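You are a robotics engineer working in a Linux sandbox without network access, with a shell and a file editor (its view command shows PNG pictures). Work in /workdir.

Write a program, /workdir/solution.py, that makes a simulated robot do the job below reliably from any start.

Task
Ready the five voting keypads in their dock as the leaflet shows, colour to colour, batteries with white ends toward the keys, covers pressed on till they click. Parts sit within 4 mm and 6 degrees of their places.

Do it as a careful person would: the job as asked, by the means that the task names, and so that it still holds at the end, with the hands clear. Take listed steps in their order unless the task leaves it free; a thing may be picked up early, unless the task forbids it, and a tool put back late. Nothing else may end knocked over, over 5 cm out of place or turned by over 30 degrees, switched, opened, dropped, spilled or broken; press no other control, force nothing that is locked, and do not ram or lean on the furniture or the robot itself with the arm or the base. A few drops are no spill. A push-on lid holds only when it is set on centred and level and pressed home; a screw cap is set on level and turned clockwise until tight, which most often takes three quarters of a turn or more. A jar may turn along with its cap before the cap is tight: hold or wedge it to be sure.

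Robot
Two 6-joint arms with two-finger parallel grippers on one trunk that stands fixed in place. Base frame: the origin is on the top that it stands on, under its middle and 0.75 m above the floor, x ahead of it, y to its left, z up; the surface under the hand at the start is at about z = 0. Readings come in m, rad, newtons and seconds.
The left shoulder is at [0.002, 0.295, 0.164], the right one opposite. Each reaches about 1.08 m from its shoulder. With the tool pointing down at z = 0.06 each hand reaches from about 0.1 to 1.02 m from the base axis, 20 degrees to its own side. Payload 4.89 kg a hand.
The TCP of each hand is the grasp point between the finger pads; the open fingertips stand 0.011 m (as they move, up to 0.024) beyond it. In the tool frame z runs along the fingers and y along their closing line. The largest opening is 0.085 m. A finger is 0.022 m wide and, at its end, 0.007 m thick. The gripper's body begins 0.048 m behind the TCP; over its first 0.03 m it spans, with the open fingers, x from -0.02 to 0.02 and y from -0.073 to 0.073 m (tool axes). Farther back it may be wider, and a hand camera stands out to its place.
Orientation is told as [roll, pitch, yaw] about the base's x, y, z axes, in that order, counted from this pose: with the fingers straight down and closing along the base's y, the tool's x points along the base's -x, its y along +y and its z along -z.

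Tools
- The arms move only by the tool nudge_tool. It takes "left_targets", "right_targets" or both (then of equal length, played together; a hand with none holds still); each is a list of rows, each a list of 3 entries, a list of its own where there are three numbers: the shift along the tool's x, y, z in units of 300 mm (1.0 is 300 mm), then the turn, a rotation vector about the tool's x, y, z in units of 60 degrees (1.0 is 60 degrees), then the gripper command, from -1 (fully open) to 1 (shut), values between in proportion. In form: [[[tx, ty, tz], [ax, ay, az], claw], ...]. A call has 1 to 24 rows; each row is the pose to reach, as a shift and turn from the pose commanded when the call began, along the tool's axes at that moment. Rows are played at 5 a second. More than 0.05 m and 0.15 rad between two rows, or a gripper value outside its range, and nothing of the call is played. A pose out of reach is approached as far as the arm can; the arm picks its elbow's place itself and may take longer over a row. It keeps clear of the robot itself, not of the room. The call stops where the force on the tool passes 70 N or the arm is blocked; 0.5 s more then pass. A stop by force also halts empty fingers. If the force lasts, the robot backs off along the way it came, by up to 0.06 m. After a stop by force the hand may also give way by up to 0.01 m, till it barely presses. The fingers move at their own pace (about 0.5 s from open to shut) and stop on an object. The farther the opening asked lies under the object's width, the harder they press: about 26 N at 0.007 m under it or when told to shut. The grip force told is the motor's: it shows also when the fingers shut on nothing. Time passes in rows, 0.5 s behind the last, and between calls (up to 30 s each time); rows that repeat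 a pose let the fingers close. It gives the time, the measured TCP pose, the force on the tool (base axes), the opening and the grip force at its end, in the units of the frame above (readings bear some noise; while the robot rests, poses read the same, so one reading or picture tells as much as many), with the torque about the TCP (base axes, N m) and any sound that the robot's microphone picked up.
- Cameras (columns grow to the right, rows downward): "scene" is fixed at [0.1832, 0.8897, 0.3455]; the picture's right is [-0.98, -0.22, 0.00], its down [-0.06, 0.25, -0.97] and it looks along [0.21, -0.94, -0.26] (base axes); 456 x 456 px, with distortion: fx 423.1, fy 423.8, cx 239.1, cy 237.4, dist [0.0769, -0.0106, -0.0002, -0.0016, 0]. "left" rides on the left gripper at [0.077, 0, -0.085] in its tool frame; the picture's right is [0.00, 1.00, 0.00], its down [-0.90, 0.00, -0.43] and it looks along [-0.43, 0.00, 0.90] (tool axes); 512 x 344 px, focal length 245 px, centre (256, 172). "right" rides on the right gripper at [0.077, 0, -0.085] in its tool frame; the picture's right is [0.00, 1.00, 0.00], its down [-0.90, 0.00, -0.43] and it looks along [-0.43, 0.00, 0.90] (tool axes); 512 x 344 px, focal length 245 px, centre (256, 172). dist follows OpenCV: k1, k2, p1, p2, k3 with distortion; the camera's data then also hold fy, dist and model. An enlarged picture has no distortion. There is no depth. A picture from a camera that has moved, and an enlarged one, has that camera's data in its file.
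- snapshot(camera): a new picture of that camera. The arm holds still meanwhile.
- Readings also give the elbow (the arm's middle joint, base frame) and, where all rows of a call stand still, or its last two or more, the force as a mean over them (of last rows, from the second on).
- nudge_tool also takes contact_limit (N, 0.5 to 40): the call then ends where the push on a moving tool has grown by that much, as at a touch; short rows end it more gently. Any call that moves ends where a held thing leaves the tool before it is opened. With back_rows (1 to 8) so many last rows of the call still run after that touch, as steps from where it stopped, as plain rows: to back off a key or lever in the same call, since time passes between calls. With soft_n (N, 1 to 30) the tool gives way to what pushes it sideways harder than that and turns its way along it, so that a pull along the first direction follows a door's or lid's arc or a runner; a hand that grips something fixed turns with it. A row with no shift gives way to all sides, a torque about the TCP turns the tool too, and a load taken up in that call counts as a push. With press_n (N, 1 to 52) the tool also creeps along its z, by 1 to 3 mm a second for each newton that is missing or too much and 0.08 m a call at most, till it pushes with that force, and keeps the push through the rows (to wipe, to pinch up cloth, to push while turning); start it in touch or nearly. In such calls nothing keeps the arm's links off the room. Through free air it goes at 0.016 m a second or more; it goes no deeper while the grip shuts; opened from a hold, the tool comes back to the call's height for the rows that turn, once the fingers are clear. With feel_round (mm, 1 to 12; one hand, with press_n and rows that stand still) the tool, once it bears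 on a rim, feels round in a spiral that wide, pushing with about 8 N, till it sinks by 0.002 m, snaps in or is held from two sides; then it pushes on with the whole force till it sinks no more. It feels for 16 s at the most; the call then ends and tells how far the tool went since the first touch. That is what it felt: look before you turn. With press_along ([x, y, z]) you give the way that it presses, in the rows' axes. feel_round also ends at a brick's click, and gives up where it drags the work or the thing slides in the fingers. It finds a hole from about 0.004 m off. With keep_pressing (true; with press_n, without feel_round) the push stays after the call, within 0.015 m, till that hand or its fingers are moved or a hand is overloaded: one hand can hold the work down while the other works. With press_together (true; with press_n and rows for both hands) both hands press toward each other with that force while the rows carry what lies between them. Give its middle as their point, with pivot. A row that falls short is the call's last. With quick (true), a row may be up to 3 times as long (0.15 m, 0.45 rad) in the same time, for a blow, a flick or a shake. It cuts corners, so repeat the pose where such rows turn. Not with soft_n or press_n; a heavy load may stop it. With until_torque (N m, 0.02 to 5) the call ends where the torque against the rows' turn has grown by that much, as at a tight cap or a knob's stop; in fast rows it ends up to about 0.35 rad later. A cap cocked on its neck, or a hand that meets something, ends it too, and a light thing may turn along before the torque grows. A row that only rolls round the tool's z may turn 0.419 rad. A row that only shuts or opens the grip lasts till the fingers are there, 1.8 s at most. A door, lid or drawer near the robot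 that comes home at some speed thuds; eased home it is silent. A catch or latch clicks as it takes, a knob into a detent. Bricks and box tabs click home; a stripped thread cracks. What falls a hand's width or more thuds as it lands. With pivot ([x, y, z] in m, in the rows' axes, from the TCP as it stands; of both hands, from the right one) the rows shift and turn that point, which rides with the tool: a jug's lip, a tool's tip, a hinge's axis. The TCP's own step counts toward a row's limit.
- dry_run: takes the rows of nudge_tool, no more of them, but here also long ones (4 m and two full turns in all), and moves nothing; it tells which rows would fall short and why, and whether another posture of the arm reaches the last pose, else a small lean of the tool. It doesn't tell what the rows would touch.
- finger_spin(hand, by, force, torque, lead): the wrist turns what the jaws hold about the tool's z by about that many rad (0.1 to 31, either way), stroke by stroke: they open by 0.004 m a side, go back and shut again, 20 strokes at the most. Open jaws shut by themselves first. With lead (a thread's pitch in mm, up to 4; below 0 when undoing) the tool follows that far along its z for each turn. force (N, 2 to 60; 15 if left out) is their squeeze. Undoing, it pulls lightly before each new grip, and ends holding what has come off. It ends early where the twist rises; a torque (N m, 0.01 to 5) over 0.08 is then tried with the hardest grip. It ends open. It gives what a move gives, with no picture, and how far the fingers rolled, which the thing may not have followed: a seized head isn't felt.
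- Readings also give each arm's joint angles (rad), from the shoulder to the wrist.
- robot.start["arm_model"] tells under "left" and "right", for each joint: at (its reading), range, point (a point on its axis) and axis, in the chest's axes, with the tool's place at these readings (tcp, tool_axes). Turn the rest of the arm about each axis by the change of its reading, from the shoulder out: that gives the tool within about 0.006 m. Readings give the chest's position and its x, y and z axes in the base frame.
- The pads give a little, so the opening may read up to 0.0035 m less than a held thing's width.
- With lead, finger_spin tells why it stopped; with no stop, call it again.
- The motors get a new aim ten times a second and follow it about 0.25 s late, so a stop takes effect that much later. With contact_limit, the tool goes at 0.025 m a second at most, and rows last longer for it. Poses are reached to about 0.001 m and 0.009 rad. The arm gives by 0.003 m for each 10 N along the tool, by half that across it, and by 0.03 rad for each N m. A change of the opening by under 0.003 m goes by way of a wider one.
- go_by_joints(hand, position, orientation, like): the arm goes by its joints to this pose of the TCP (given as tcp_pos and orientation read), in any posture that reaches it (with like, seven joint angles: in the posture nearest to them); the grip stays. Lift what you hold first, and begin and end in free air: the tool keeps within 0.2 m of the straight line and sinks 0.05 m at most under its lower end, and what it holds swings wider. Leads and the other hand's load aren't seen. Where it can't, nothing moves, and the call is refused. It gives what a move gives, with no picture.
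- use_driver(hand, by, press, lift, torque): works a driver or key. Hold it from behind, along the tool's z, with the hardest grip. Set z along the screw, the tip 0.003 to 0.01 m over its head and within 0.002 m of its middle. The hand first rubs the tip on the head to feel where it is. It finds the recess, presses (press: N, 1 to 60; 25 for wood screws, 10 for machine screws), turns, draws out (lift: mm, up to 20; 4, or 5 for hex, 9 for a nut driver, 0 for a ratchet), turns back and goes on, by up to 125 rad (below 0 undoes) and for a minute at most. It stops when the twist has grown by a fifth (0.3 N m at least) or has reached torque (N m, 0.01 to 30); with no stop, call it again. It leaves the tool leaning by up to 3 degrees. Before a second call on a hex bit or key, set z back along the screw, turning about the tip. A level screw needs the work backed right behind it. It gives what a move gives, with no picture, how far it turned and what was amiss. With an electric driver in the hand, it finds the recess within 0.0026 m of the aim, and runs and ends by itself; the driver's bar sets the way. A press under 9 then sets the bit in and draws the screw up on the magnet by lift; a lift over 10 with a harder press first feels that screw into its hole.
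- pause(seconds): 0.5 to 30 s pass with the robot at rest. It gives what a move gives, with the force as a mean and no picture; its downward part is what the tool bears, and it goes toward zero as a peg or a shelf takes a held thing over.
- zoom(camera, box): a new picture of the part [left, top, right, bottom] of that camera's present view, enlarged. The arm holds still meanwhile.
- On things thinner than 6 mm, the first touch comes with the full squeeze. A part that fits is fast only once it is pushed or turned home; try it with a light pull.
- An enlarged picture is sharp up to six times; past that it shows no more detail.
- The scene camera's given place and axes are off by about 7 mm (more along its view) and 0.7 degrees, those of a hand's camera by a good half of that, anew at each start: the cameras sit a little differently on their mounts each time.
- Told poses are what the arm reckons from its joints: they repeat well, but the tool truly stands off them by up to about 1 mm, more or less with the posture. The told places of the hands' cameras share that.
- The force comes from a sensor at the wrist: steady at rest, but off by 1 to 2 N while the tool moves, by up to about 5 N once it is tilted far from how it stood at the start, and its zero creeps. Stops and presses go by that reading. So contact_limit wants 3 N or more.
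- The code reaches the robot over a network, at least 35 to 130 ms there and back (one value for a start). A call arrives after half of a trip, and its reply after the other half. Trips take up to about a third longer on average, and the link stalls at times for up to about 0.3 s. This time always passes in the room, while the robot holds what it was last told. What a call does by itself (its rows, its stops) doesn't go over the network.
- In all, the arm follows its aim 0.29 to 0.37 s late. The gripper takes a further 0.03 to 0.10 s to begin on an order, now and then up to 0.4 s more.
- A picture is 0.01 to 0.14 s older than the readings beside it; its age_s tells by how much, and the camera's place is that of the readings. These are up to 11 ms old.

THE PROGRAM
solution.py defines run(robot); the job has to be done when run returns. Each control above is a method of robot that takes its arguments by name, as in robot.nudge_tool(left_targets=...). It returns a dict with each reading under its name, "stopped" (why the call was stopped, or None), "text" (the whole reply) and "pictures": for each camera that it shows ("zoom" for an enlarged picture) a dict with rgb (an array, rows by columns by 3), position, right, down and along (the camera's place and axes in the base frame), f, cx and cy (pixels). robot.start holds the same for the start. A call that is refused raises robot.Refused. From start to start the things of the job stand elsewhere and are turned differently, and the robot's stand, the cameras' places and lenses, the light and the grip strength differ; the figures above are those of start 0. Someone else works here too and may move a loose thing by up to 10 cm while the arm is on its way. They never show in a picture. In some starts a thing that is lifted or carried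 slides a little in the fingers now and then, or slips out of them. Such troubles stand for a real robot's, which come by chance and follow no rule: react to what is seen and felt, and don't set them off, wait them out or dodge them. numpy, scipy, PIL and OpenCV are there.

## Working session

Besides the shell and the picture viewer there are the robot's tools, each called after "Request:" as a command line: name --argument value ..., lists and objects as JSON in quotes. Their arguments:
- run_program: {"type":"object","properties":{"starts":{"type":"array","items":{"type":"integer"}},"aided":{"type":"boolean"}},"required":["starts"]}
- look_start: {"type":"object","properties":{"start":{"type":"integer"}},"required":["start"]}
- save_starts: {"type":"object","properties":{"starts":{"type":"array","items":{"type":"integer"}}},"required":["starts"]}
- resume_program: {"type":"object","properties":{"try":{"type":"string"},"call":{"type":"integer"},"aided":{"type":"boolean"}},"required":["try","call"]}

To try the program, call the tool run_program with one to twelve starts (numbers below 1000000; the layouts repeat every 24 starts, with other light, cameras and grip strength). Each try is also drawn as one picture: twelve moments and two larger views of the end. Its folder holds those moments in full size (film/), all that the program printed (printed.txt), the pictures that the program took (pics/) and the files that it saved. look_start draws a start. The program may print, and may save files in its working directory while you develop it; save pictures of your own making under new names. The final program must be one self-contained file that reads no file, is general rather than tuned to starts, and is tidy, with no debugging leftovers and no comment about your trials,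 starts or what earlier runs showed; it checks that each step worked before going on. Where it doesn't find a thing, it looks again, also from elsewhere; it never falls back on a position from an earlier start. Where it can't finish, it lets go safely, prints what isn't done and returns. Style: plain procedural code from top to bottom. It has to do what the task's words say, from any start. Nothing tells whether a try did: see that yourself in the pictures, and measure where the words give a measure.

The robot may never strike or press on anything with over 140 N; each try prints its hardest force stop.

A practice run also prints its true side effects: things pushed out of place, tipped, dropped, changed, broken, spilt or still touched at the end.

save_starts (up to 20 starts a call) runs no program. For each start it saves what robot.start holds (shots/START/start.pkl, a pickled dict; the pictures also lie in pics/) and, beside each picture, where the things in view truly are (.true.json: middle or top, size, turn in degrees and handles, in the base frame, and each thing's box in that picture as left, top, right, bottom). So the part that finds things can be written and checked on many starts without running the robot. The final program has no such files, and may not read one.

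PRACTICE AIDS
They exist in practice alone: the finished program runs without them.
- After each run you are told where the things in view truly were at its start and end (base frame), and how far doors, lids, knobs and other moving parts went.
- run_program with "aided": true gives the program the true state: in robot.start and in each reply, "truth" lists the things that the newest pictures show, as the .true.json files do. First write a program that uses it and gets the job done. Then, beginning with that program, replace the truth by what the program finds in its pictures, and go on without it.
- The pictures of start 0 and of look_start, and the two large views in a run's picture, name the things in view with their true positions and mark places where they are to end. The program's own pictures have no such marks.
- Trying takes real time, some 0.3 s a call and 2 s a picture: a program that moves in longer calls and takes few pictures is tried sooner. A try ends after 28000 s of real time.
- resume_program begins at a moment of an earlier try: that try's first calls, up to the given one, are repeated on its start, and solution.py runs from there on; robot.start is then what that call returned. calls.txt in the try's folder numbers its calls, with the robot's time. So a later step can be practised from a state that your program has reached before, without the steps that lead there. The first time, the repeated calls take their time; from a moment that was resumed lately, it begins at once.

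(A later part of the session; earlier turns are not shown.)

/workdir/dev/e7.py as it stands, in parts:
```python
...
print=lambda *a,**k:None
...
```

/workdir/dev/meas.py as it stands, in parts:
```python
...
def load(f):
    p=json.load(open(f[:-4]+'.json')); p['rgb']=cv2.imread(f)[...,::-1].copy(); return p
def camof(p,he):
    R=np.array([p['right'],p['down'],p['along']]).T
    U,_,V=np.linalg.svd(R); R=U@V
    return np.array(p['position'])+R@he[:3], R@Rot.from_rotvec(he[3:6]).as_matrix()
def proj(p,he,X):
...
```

View /workdir/tmp/a.png

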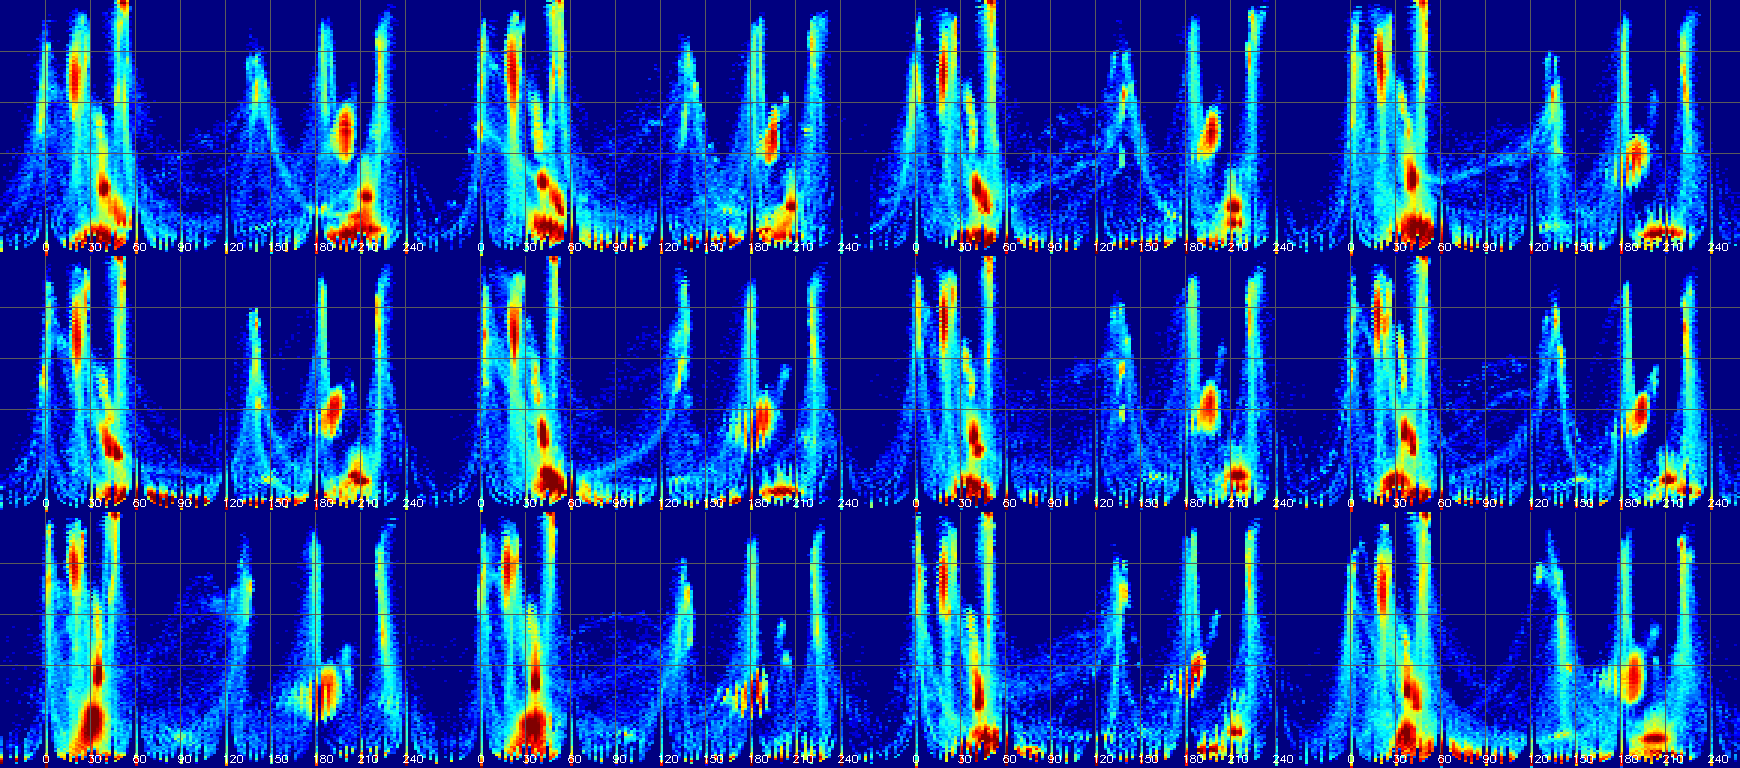

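```bash
cd /workdir; mkdir -p src; cat > src/a_head.py <<'E'
"""Ready five voting keypads in their dock: keypads, then batteries, then covers.

Lengths are in metres, angles in radians, poses are 4 x 4 matrices in the base frame.
A part's frame has its origin under its middle, x along its length and z up; x points
to a keypad's display, to a battery's white end, and from the dock's tags to its far side.
"""
import re
from types import SimpleNamespace

import cv2
import numpy as np
from scipy.optimize import least_squares
from scipy.spatial.transform import Rotation

MM = 0.001

# ---------------------------------------------------------------- the things

COLOURS = ("red", "yellow", "green", "blue", "orange")
# Middle of the hue, its half range (degrees), and the saturations at which blobs are cut out.
HUES = {"red": (-2, 13, (0.6, 0.45, 0.3)), "orange": (22, 10, (0.65, 0.52, 0.4)),
        "yellow": (51, 10, (0.72, 0.58, 0.44)), "green": (135, 28, (0.5, 0.35, 0.22)),
        "blue": (224, 15, (0.6, 0.45, 0.33)), "teal": (181, 13, (0.58, 0.42, 0.3))}
SIZE = {"keypad": np.array([136, 50, 26]) * MM, "cover": np.array([64, 50, 10.3]) * MM,
        "battery": np.array([50, 14, 14]) * MM, "dock": np.array([170, 370, 18]) * MM}
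BAY_Y = {colour: (2 - i) * 74 * MM for i, colour in enumerate(COLOURS)}
TAG_X, BAY_X, BAY_FLOOR = -73.9 * MM, 7 * MM, 9 * MM
WELL_X, WELL_FLOOR, SLOT_Y = -34 * MM, 6 * MM, 9.4 * MM
SHOULDER_Z, NECK_Z = 15.5 * MM, 19.7 * MM
WHITE_FROM, BATTERY_R = 11.7 * MM, 7 * MM
BOARD_Z = 8 * MM
E
cat > src/b_geom.py <<'E'


# ---------------------------------------------------------------- geometry

def frame(position=(0, 0, 0), turn=(0, 0, 0)):
    """A pose from a position and a rotation vector."""
    pose = np.eye(4)
    pose[:3, :3] = Rotation.from_rotvec(turn).as_matrix()
    pose[:3, 3] = position
    return pose


def level(x, y, z, yaw):
    return frame((x, y, z), (0, 0, yaw))


def carry(pose, points):
    return np.asarray(points) @ pose[:3, :3].T + pose[:3, 3]


def raised(pose, height):
    return frame((0, 0, height)) @ pose


def yaw_of(pose):
    return np.arctan2(pose[1, 0], pose[0, 0])


def turn_of(pose):
    return Rotation.from_matrix(pose[:3, :3]).as_rotvec()


def offset(a, b):
    """Shift and rotation vector that lead from pose a to pose b, in the axes of a."""
    between = np.linalg.inv(a) @ b
    return np.r_[between[:3, 3], turn_of(between)]


def shifted(pose, step):
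    return pose @ frame(step[:3], step[3:])


def wrap(angle):
    return (angle + np.pi) % (2 * np.pi) - np.pi


def box_corners(x0, x1, half_y, z0, z1):
    return np.array([(x, y, z) for x in (x0, x1) for y in (-half_y, half_y) for z in (z0, z1)])


def corners(kind):
    length, width, height = SIZE[kind]
    if kind == "keypad":
        return np.vstack([box_corners(0, length / 2, width / 2, 0, height),
                          box_corners(-length / 2, 0, width / 2, 0, SHOULDER_Z)])
    return box_corners(-length / 2, length / 2, width / 2, 0, height)
E
cat > src/c_vision.py <<'E'


# ---------------------------------------------------------------- pictures

def make_view(picture, pose):
    """A picture with its camera's pose (x right, y down, z ahead) and its colour planes."""
    rgb = cv2.GaussianBlur(picture["rgb"].astype(np.float32), (0, 0), 0.7)
    hue, saturation, value = cv2.split(cv2.cvtColor(cv2.GaussianBlur(rgb, (0, 0), 0.8), cv2.COLOR_RGB2HSV))
    return SimpleNamespace(rgb=rgb, hue=hue, saturation=saturation, value=value, pose=pose, f=picture["f"],
                           centre=np.array([picture["cx"], picture["cy"]]) - 0.5, planes={},
                           hidden=np.zeros(hue.shape, np.uint8))


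def project(view, points):
    local = (np.asarray(points) - view.pose[:3, 3]) @ view.pose[:3, :3]
    return local[..., :2] / np.maximum(local[..., 2:], MM) * view.f + view.centre


def on_plane(view, pixels, z):
    rays = np.c_[(pixels - view.centre) / view.f, np.ones(len(pixels))] @ view.pose[:3, :3].T
    return view.pose[:3, 3] + rays * (z - view.pose[2, 3]) / np.minimum(rays[:, 2:], -0.05)


def pixel_size(view, point):
    return np.linalg.norm(point - view.pose[:3, 3]) / view.f


def in_sight(view, pixels, margin=2):
    rows, columns = view.hue.shape
    u, v = np.round(pixels).astype(int).T
    inside = (u >= margin) & (u < columns - margin) & (v >= margin) & (v < rows - margin)
    return inside & (view.hidden[np.clip(v, 0, rows - 1), np.clip(u, 0, columns - 1)] == 0)


def hide(view, points):
    """Mark the outline of these points as covered."""
    outline = np.clip(project(view, points), -5000, 5000).astype(np.int32)
    cv2.fillConvexPoly(view.hidden, cv2.convexHull(outline), 1)


def plane(view, name):
    """How white each pixel is, or how much it has of the named colour."""
    if name not in view.planes:
        if name == "white":
            view.planes[name] = view.rgb.min(axis=2)
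        else:
            tint = cv2.cvtColor(np.float32([[[HUES[name][0] % 360, 1, 1]]]), cv2.COLOR_HSV2RGB)[0, 0]
            tint -= tint.mean()
            view.planes[name] = view.rgb @ (tint / np.linalg.norm(tint))
    return view.planes[name]


def sample(image, pixels):
    pixels = np.float32(pixels).reshape(-1, pixels.shape[-2], 2)
    return cv2.remap(image, pixels, None, cv2.INTER_CUBIC, borderMode=cv2.BORDER_REPLICATE)


def colour_mask(view, colour, saturation):
    middle, spread, _ = HUES[colour]
    return ((abs((view.hue - middle + 180) % 360 - 180) < spread) & (view.saturation > saturation)
            & (view.value * view.saturation > 9))


def patch_pixels(view, pose, x0, x1, y0, y1, z):
    """Where a grid on a flat patch of a part shows in the picture."""
    grid = [(x, y, z) for x in np.linspace(x0, x1, 9) for y in np.linspace(y0, y1, 7)]
    return project(view, carry(pose, grid))


def patch_values(view, image, pose, *patch):
    pixels = patch_pixels(view, pose, *patch)
    u, v = np.round(pixels[in_sight(view, pixels)]).astype(int).T
    return image[v, u] if len(u) else np.zeros(1)


# ---------------------------------------------------------------- fitting outlines to edges

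def rectangle(shade, x0, x1, y0, y1, z, sides="xXyY", hole=False):
    """Points on a rectangle's sides (given in mm), their tangents, and the way into the shade."""
    ends = {"x": ((x0, y0), (x0, y1), (1, 0)), "X": ((x1, y0), (x1, y1), (-1, 0)),
            "y": ((x0, y0), (x1, y0), (0, 1)), "Y": ((x0, y1), (x1, y1), (0, -1))}
    rows = []
    for start, end, inward in (np.array(ends[side], float) for side in sides):
        length = np.linalg.norm(end - start)
        tangent = (end - start) / length
        for along in np.linspace(2.2, length - 2.2, int(np.clip(length / 3, 3, 16))):
            rows.append([*(start + tangent * along) * MM, z * MM, *tangent, 0, *(-inward if hole else inward), 0])
    return shade, np.array(rows)


def dock_edges():
    return [rectangle(colour, TAG_X / MM - 7.5, TAG_X / MM + 7.5, y / MM - 25, y / MM + 25, 18.2)
            for colour, y in BAY_Y.items()]


def bay_edges():
    return [rectangle("white", BAY_X / MM - 68.8, BAY_X / MM + 68.8, y / MM - 25.8, y / MM + 25.8, 18, hole=True)
            for y in BAY_Y.values()]


def keypad_edges(colour, covered=False):
    edges = [rectangle("white", x, x + 9.4, y, y + 16, 26.5) for x in (6.3, 20.7, 35.1) for y in (-18, 2)]
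    edges += [rectangle("white", 49.5, 62.5, -18, 18, 26.5), rectangle(colour, 0, 67.6, -24.6, 24.6, 25.7, "XyY")]
    if not covered:
        edges += [rectangle(colour, -60.2, -7.8, -17.4, 17.4, NECK_Z / MM, hole=True),
                  rectangle(colour, -67.8, 0, -24.8, 24.8, SHOULDER_Z / MM, "xyY")]
    return edges


def cover_edges(colour):
    return [rectangle(colour, -31.8, 31.8, -24.8, 24.8, SIZE["cover"][2] / MM)]


def battery_edges(eye):
    """The teal sleeve's outline as it shows from eye, a point in the battery's frame."""
    axis = np.array([0, 0, BATTERY_R])
    sight = (eye - axis)[1:]
    facing, half = np.arctan2(sight[1], sight[0]), np.arccos(BATTERY_R / np.linalg.norm(sight))
    rows = []
    for angle in (facing - half, facing + half):
        out = np.array([0, np.cos(angle), np.sin(angle)])
        rows += [[*(axis + out * BATTERY_R + (x, 0, 0)), 1, 0, 0, *-out] for x in np.linspace(-22, 9.5, 14) * MM]
    for x, radius, inward in ((WHITE_FROM, BATTERY_R, -1), (-24.7 * MM, BATTERY_R - 0.4 * MM, 1)):
        for angle in facing + np.linspace(-0.8, 0.8, 10):
            out = np.array([0, np.cos(angle), np.sin(angle)])
            rows.append([*(axis + out * radius + (x, 0, 0)), 0, -out[2], out[1], inward, 0, 0])
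    return [("teal", np.array(rows))]


def edges_of(kind, colour, view, pose):
    if kind == "battery":
        return battery_edges(carry(np.linalg.inv(pose), view.pose[:3, 3]))
    if kind == "keypad":
        return keypad_edges(colour)
    if kind == "cover":
        return cover_edges(colour)
    return dock_edges() + (bay_edges() if kind == "empty dock" else [])


def match_edges(view, pose, edges, reach):
    """Seek each edge point up to reach from where the pose puts it.

    Returns the points that were found, their pixels, their normals, and how many were in sight.
    """
    radius = max(reach / pixel_size(view, pose[:3, 3]), 1.8)
    steps = np.arange(-radius - 1.5, radius + 1.6, 0.5)
    found, looked = [np.zeros((0, 7))], 0
    for shade, rows in edges:
        points = rows[:, :3]
        pixels = project(view, carry(pose, points))
        tangent = project(view, carry(pose, points + rows[:, 3:6] * 0.1 * MM)) - pixels
        inward = project(view, carry(pose, points + rows[:, 6:9] * 0.1 * MM)) - pixels
        tangent /= np.linalg.norm(tangent, axis=1, keepdims=True) + 1e-12
        normal = tangent[:, ::-1] * (1, -1)
        normal *= np.where((normal * inward).sum(axis=1, keepdims=True) < 0, -1, 1)
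        line = pixels[:, None] + normal[:, None] * steps[:, None]
        profile = np.mean([sample(plane(view, shade), line + tangent[:, None] * k) for k in (-1.5, 0, 1.5)], axis=0)
        rise, at = profile[:, 2:] - profile[:, :-2], steps[1:-1]
        peaks = (rise[:, 1:-1] >= rise[:, :-2]) & (rise[:, 1:-1] > rise[:, 2:])
        score = np.where(peaks, rise[:, 1:-1], 0) * np.exp(-0.5 * (at[1:-1] / radius) ** 2)
        best, each = score.argmax(axis=1) + 1, np.arange(len(points))
        before, peak, after = (rise[each, best + k] for k in (-1, 0, 1))
        place = at[best] + 0.25 * (before - after) / np.minimum(before - 2 * peak + after, -1e-6)
        seen = in_sight(view, pixels, 4)
        good = seen & (score.max(axis=1) > 1.2)
        found.append(np.c_[points, pixels + normal * place[:, None], normal][good])
        looked += seen.sum()
    found = np.vstack(found)
    return found[:, :3], found[:, 3:5], found[:, 5:], looked


def edge_gaps(view, pose, match):
    """How far each found edge lies from the model's, in pixels."""
    points, pixels, normals, _ = match
    return ((project(view, carry(pose, points)) - pixels) * normals).sum(axis=1)


def agreement(view, pose, match):
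    """The share of the edge points in sight that lie on an edge of the picture."""
    near = max(0.35 * MM / pixel_size(view, pose[:3, 3]), 0.8)
    return (abs(edge_gaps(view, pose, match)) < near).sum() / max(match[3], 25)


def fit_pose(views, kind, colour, guess, slack, reach=3 * MM):
    """Refine a thing's pose on the edges in views; returns it with its worst agreement.

    slack tells how far the guess may be off, along and about the thing's own axes.
    """
    pivot = guess @ frame((0, 0, SIZE[kind.split()[-1]][2] / 2))
    back = np.linalg.inv(pivot) @ guess
    slack, step, pose = np.asarray(slack), np.zeros(6), guess
    for share in (1, 0.7, 0.4, 0.25, 0.15):
        matches = [match_edges(view, pose, edges_of(kind, colour, view, pose), reach * share) for view in views]
        scales = [max(0.25 * reach * share / pixel_size(view, pose[:3, 3]), 0.5) for view in views]

        def misfit(trial):
            trial_pose = shifted(pivot, trial * slack) @ back
            gaps = [edge_gaps(view, trial_pose, match) / scale for view, match, scale in zip(views, matches, scales)]
            gaps = np.concatenate(gaps)
            return np.r_[np.sign(gaps) * np.sqrt(np.log1p(gaps ** 2)), trial]

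        step = least_squares(misfit, step, method="lm", max_nfev=120, diff_step=None).x
        pose = shifted(pivot, step * slack) @ back
    return pose, min(agreement(view, pose, match) for view, match in zip(views, matches))


# ---------------------------------------------------------------- finding things

def blobs(view, colour):
    """Outlines of the patches of a colour that lie wholly in sight, from bold to pale cuts."""
    for saturation in HUES[colour][2]:
        mask = colour_mask(view, colour, saturation).astype(np.uint8)
        mask = cv2.morphologyEx(mask, cv2.MORPH_CLOSE, np.ones((3, 3), np.uint8))
        mask = cv2.morphologyEx(mask, cv2.MORPH_OPEN, np.ones((3, 3), np.uint8))
        for contour in cv2.findContours(mask, cv2.RETR_EXTERNAL, cv2.CHAIN_APPROX_NONE)[0]:
            if len(contour) > 30 and in_sight(view, contour[:, 0], 1).mean() > 0.97:
                yield cv2.convexHull(contour)[:, 0].astype(float)


def ground_rectangle(view, outline, z):
    """Middle, length, width and heading of the rectangle round an outline laid onto height z."""
    middle, (length, width), degrees = cv2.minAreaRect(np.float32(on_plane(view, outline, z)[:, :2]))
    if length < width:
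        length, width, degrees = width, length, degrees + 90
    return np.array(middle), length, width, np.radians(degrees)


def fit_outline(view, outline, points, guess):
    """Slide and turn a solid until its silhouette matches an outline; returns pose and misfit."""
    angles = np.linspace(0, 2 * np.pi, 24, endpoint=False)
    ways = np.array([np.cos(angles), np.sin(angles)])
    extent = (outline @ ways).max(axis=0) + 0.5
    scale = pixel_size(view, guess[:3, 3]) / MM

    def pose_at(step):
        return guess @ level(*step[:3] * MM, step[3] / 50)

    def misfit(step):
        return np.r_[((project(view, carry(pose_at(step), points)) @ ways).max(axis=0) - extent) * scale, step[2] / 3]

    best = least_squares(misfit, np.zeros(4), method="lm", max_nfev=60)
    return pose_at(best.x), np.sqrt(np.mean(best.fun ** 2)) * MM


def whiteness(view, pose, *patch):
    return np.mean(patch_values(view, plane(view, "white"), pose, *np.array(patch) * MM))


def guess_battery(view, outline):
    middle, length, width, yaw = ground_rectangle(view, outline, 0.011)
    if not (0.029 < length < 0.052 and 0.009 < width < 0.021):
        return []
    return [level(*middle, 0.004, yaw + flip) @ frame((6.6 * MM, 0, 0)) for flip in (0, np.pi)]


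def guess_box(view, outline):
    """Kind and rough pose of a keypad or cover with this outline, if it is one."""
    middle, length, width, yaw = ground_rectangle(view, outline, 0.015)
    if 0.115 < length < 0.18 and 0.04 < width < 0.09:
        poses = [level(*middle, 0.003, yaw + flip) for flip in (0, np.pi)]
        kind, poses = "keypad", [max(poses, key=lambda pose: whiteness(view, pose, 10, 60, -15, 15, 26))]
    elif 0.052 < length < 0.09 and 0.04 < width < 0.075:
        kind, poses = "cover", [level(*middle, 0.003, yaw + flip) for flip in (0, np.pi / 2)]
    else:
        return None, None
    pose, misfit = min((fit_outline(view, outline, corners(kind), pose) for pose in poses), key=lambda fit: fit[1])
    return (kind, pose) if misfit < 3.5 * MM else (None, None)


def white_end_shows(view, pose):
    """How much more the +x end of a battery looks like a white cap than the ground behind it."""
    white = plane(view, "white")

    def capped(middle):
        cap, left, right = (np.median(patch_values(view, white, pose, *np.array([middle - 3, middle + 3, *rest]) * MM))
                            for rest in ((-2.5, 2.5, 13.5), (8, 9.5, 7), (-9.5, -8, 7)))
        return (2 * cap - min(left, right)) / (np.median(white) + 10)

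    return capped(17.5) - capped(-31)


LOOSE = np.array([4 * MM, 4 * MM, 5 * MM, 0.06, 0.06, 0.1])
LOOSE_BATTERY = np.array([4 * MM, 4 * MM, 4 * MM, 1e-4, 0.06, 0.15])


def things_in(view, colours=(*COLOURS, "teal")):
    """All keypads, covers and batteries that lie wholly in the view."""
    things = []
    for colour in colours:
        for outline in blobs(view, colour):
            if any(thing.colour == colour and thing.quality > 0.7 and cv2.pointPolygonTest(
                    np.float32(outline), tuple(project(view, thing.pose[:3, 3]).tolist()), True) > -3 for thing in things):
                continue
            if colour == "teal":
                kind, poses = "battery", guess_battery(view, outline)
                pose = max(poses, key=lambda pose: white_end_shows(view, pose), default=None)
            else:
                kind, pose = guess_box(view, outline)
            if pose is not None:
                pose, quality = fit_pose([view], kind, colour, pose, LOOSE_BATTERY if kind == "battery" else LOOSE)
                things.append(SimpleNamespace(kind=kind, colour=colour, pose=pose, quality=quality, view=view))
    return distinct(things)


def distinct(things):
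    """Of several sightings of one thing, keep the best."""
    kept = []
    for thing in sorted(things, key=lambda thing: -thing.quality):
        apart = 0.014 if thing.kind == "battery" else 0.035
        if not any(other.kind == thing.kind and other.colour == thing.colour
                   and np.linalg.norm(other.pose[:2, 3] - thing.pose[:2, 3]) < apart for other in kept):
            kept.append(thing)
    return kept


def dock_in(views):
    """The dock's rough pose from the row of its colour tags, or None."""
    tags = []
    for view in views:
        for colour in COLOURS:
            for outline in blobs(view, colour):
                middle, length, width, yaw = ground_rectangle(view, outline, SIZE["dock"][2])
                if 0.042 < length < 0.058 and 0.007 < width < 0.021:
                    tags.append((colour, middle, yaw))
    best, best_count = None, 2
    for first, second in ((a, b) for a in tags for b in tags if BAY_Y[a[0]] > BAY_Y[b[0]]):
        across = first[1] - second[1]
        if abs(np.linalg.norm(across) - BAY_Y[first[0]] + BAY_Y[second[0]]) > 0.01:
            continue
        pose = level(*first[1], 0, np.arctan2(-across[0], across[1])) @ frame((-TAG_X, -BAY_Y[first[0]], 0))
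        count = len({colour for colour, middle, yaw in tags if abs(np.cos(yaw - yaw_of(pose))) < 0.25
                     and np.linalg.norm(carry(pose, (TAG_X, BAY_Y[colour], 0))[:2] - middle) < 0.009})
        count += np.linalg.norm(across) * (count > 2)
        if count > best_count:
            best, best_count = pose, count
    return best
E
cat > dev/off.py <<'E'
import sys,pickle,json,time,glob
exec(''.join(open(f).read() for f in sorted(glob.glob('/workdir/src/[a-y]_*.py'))))
np.set_printoptions(precision=3,suppress=True,linewidth=200)
def told(p):
    T=np.eye(4); T[:3,:3]=Rotation.from_matrix(np.array([p['right'],p['down'],p['along']]).T).as_matrix(); T[:3,3]=p['position']; return T
def truth(s):
    th={}
    for c in ['scene','left','right']:
        for t in json.load(open(f'/workdir/shots/{s%24}/pics/000_{c}.true.json'))['things']: th[(t['name'],tuple(t['centre']))]=t
    return list(th.values())
def canvas(view,gain=1.5,sc=1):
    return cv2.resize(np.clip(view.rgb*gain,0,255).astype(np.uint8),None,fx=sc,fy=sc,interpolation=cv2.INTER_CUBIC)
def paint(im,view,kind,colour,pose,text='',col=(255,0,255)):
    sc=im.shape[1]/view.hue.shape[1]
    for sh,rows in edges_of(kind,colour,view,pose):
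        px=project(view,carry(pose,rows[:,:3]))
        for q in (px[in_sight(view,px)]+.5)*sc-.5: cv2.circle(im,tuple(np.round(q*16).astype(int).tolist()),12,col,-1,cv2.LINE_AA,4)
    if text: cv2.putText(im,text,tuple((project(view,carry(pose,(.025,0,.01)))*sc).astype(int).tolist()),0,.4,(255,255,0),1)
E
cat > tmp/d1.py <<'E'
exec(open('dev/off.py').read())
from collections import Counter
for s in map(int,sys.argv[1:]):
    L=pickle.load(open(f'runs/010_start{s}/log.pkl','rb'))
    t0=time.time(); views=[make_view(p,told(p)) for t,h,r,p in L]; al=[];ims=[]
    for v in views:
        th=things_in(v); al+=th; im=canvas(v)
        for t in th: paint(im,v,t.kind,t.colour,t.pose,'%.2f'%t.quality)
        ims.append(im)
    d=dock_in(views); th=distinct(al)
    print(s,'t %.1f'%(time.time()-t0),'dock',None if d is None else np.round([*d[:2,3],np.degrees(yaw_of(d))],3),dict(Counter(t.kind for t in th)),'low',[(t.kind,t.colour,np.round(t.pose[:3,3],2).tolist(),round(float(t.quality),2)) for t in th if t.quality<.7])
    cv2.imwrite(f'tmp/s{s}.png',np.vstack([np.hstack(ims[:4]),np.hstack(ims[4:])])[...,::-1])
E
python3 tmp/d1.py 24 25 26 27 28 29 30 31 32 33 34 35
```

```text
24 t 1.7 dock [   0.446    0.02  -173.175] {'battery': 10, 'cover': 5, 'keypad': 5} low []
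25 t 2.3 dock [ 0.292  0.121 -1.388] {'battery': 16, 'cover': 5, 'keypad': 5} low [('battery', 'teal', [0.66, 0.62, 0.0], 0.0), ('battery', 'teal', [0.65, 0.64, 0.0], 0.0), ('battery', 'teal', [0.63, 0.56, 0.0], 0.0), ('battery', 'teal', [0.57, 0.56, 0.0], 0.0), ('battery', 'teal', [0.09, 0.55, 0.0], 0.0)]
26 t 1.9 dock [ 0.333  0.065 -0.428] {'battery': 10, 'cover': 5, 'keypad': 5} low []
27 t 2.3 dock [ 0.341  0.073 -0.593] {'battery': 15, 'cover': 5, 'keypad': 5} low [('battery', 'teal', [0.66, 0.72, 0.0], 0.0), ('battery', 'teal', [0.25, 0.48, 0.0], 0.0), ('battery', 'teal', [0.14, 0.62, 0.0], 0.0)]
28 t 2.2 dock [ 0.336  0.065 -2.811] {'cover': 5, 'battery': 15, 'keypad': 5} low [('battery', 'teal', [0.34, 0.45, 0.0], 0.1), ('battery', 'teal', [0.02, 0.55, 0.0], 0.08)]
29 t 1.9 dock [ 0.343  0.077 -0.093] {'battery': 10, 'cover': 6, 'keypad': 4} low []
30 t 1.8 dock [ 0.337  0.116 -5.073] {'cover': 5, 'battery': 12, 'keypad': 5} low [('battery', 'teal', [0.63, 0.68, 0.0], 0.23), ('battery', 'teal', [0.33, 0.52, 0.0], 0.0)]
31 t 2.2 dock [ 0.347  0.087 -0.353] {'battery': 12, 'cover': 6, 'keypad': 5} low [('cover', 'yellow', [0.12, 0.19, 0.02], 0.31), ('battery', 'teal', [0.16, 0.51, 0.0], 0.0)]
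32 t 2.2 dock [ 0.344  0.029 -0.778] {'cover': 4, 'battery': 11, 'keypad': 5} low [('battery', 'teal', [0.07, 0.52, 0.0], 0.42)]
33 t 2.1 dock [ 0.331  0.062 -3.941] {'cover': 5, 'battery': 12, 'keypad': 5} low []
34 t 1.9 dock [0.339 0.073 0.634] {'battery': 10, 'cover': 5, 'keypad': 5} low []
35 t 2.2 dock [ 0.282  0.024 -0.307] {'battery': 10, 'cover': 5, 'keypad': 5} low []
```

```bash
cd /workdir && ls -la . src dev tmp | head -120
```

```text
.:
total 56
drwxr-xr-x  9 agent agent 4096 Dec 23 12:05 .
drwxr-xr-x 22 root  root  4096 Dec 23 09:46 ..
drwxr-xr-x  2 agent agent 4096 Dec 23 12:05 dev
-rw-r--r--  1 agent agent  598 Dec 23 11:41 mont.py
drwxr-xr-x  2 agent agent 4096 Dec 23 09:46 pics
drwxr-xr-x 24 agent agent 4096 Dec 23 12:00 runs
drwxr-xr-x 26 agent agent 4096 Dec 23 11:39 shots
-rw-r--r--  1 agent agent 2167 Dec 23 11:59 solution.py
drwxr-xr-x  2 agent agent 4096 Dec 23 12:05 src
drwxr-xr-x  3 agent agent 4096 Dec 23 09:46 start0
drwxr-xr-x  2 agent agent 4096 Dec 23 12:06 tmp
-rw-r--r--  1 agent agent 1545 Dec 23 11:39 tools_layout.py
-rw-r--r--  1 agent agent  624 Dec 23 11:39 tools_montage.py

dev:
total 48
drwxr-xr-x 2 agent agent 4096 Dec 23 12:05 .
drwxr-xr-x 9 agent agent 4096 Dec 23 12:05 ..
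-rw-r--r-- 1 agent agent 1439 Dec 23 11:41 base0.py
-rw-r--r-- 1 agent agent 1264 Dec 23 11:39 e1.py
-rw-r--r-- 1 agent agent 1639 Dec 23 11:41 e2.py
-rw-r--r-- 1 agent agent 2303 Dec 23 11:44 e3.py
-rw-r--r-- 1 agent agent 1358 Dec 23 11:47 e4.py
-rw-r--r-- 1 agent agent  839 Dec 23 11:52 e5.py
-rw-r--r-- 1 agent agent 2538 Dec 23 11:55 e6.py
-rw-r--r-- 1 agent agent  728 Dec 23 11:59 e7.py
-rw-r--r-- 1 agent agent 3284 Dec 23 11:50 meas.py
-rw-r--r-- 1 agent agent 1156 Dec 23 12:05 off.py

src:
total 32
drwxr-xr-x 2 agent agent  4096 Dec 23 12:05 .
drwxr-xr-x 9 agent agent  4096 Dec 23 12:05 ..
-rw-r--r-- 1 agent agent  1463 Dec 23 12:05 a_head.py
-rw-r--r-- 1 agent agent  1457 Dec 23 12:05 b_geom.py
-rw-r--r-- 1 agent agent 15786 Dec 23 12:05 c_vision.py

tmp:
total 34616
drwxr-xr-x 2 agent agent    4096 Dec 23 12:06 .
drwxr-xr-x 9 agent agent    4096 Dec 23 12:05 ..
-rw-r--r-- 1 agent agent  762414 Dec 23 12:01 a.png
-rw-r--r-- 1 agent agent 2488272 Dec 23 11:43 b.png
-rw-r--r-- 1 agent agent     889 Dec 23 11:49 c1.py
-rw-r--r-- 1 agent agent     791 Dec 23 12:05 d1.py
-rw-r--r-- 1 agent agent     176 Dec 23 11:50 he4.npy
-rw-r--r-- 1 agent agent  119101 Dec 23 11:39 layouts.png
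-rw-r--r-- 1 agent agent    1213 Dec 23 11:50 m1.py
-rw-r--r-- 1 agent agent    2289 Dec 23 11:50 m2.py
-rw-r--r-- 1 agent agent 3164372 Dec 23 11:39 m_left_0.png
-rw-r--r-- 1 agent agent 2924203 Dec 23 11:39 m_right_0.png
-rw-r--r-- 1 agent agent 3798774 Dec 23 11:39 m_scene_0.png
-rw-r--r-- 1 agent agent 1987307 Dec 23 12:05 s24.png
-rw-r--r-- 1 agent agent 1847991 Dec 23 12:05 s25.png
-rw-r--r-- 1 agent agent 1827163 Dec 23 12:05 s26.png
-rw-r--r-- 1 agent agent 1886839 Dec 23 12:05 s27.png
-rw-r--r-- 1 agent agent 1791433 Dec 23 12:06 s28.png
-rw-r--r-- 1 agent agent 1930677 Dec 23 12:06 s29.png
-rw-r--r-- 1 agent agent 1769698 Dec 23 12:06 s30.png
-rw-r--r-- 1 agent agent 1661216 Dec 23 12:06 s31.png
-rw-r--r-- 1 agent agent 1958624 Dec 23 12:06 s32.png
-rw-r--r-- 1 agent agent 1803399 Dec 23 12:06 s33.png
-rw-r--r-- 1 agent agent 1702575 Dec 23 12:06 s34.png
-rw-r--r-- 1 agent agent 1937220 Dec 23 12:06 s35.png
-rw-r--r-- 1 agent agent     303 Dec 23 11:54 v1.py
-rw-r--r-- 1 agent agent     697 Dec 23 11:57 v2.py
-rw-r--r-- 1 agent agent     910 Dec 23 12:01 v3.py
```

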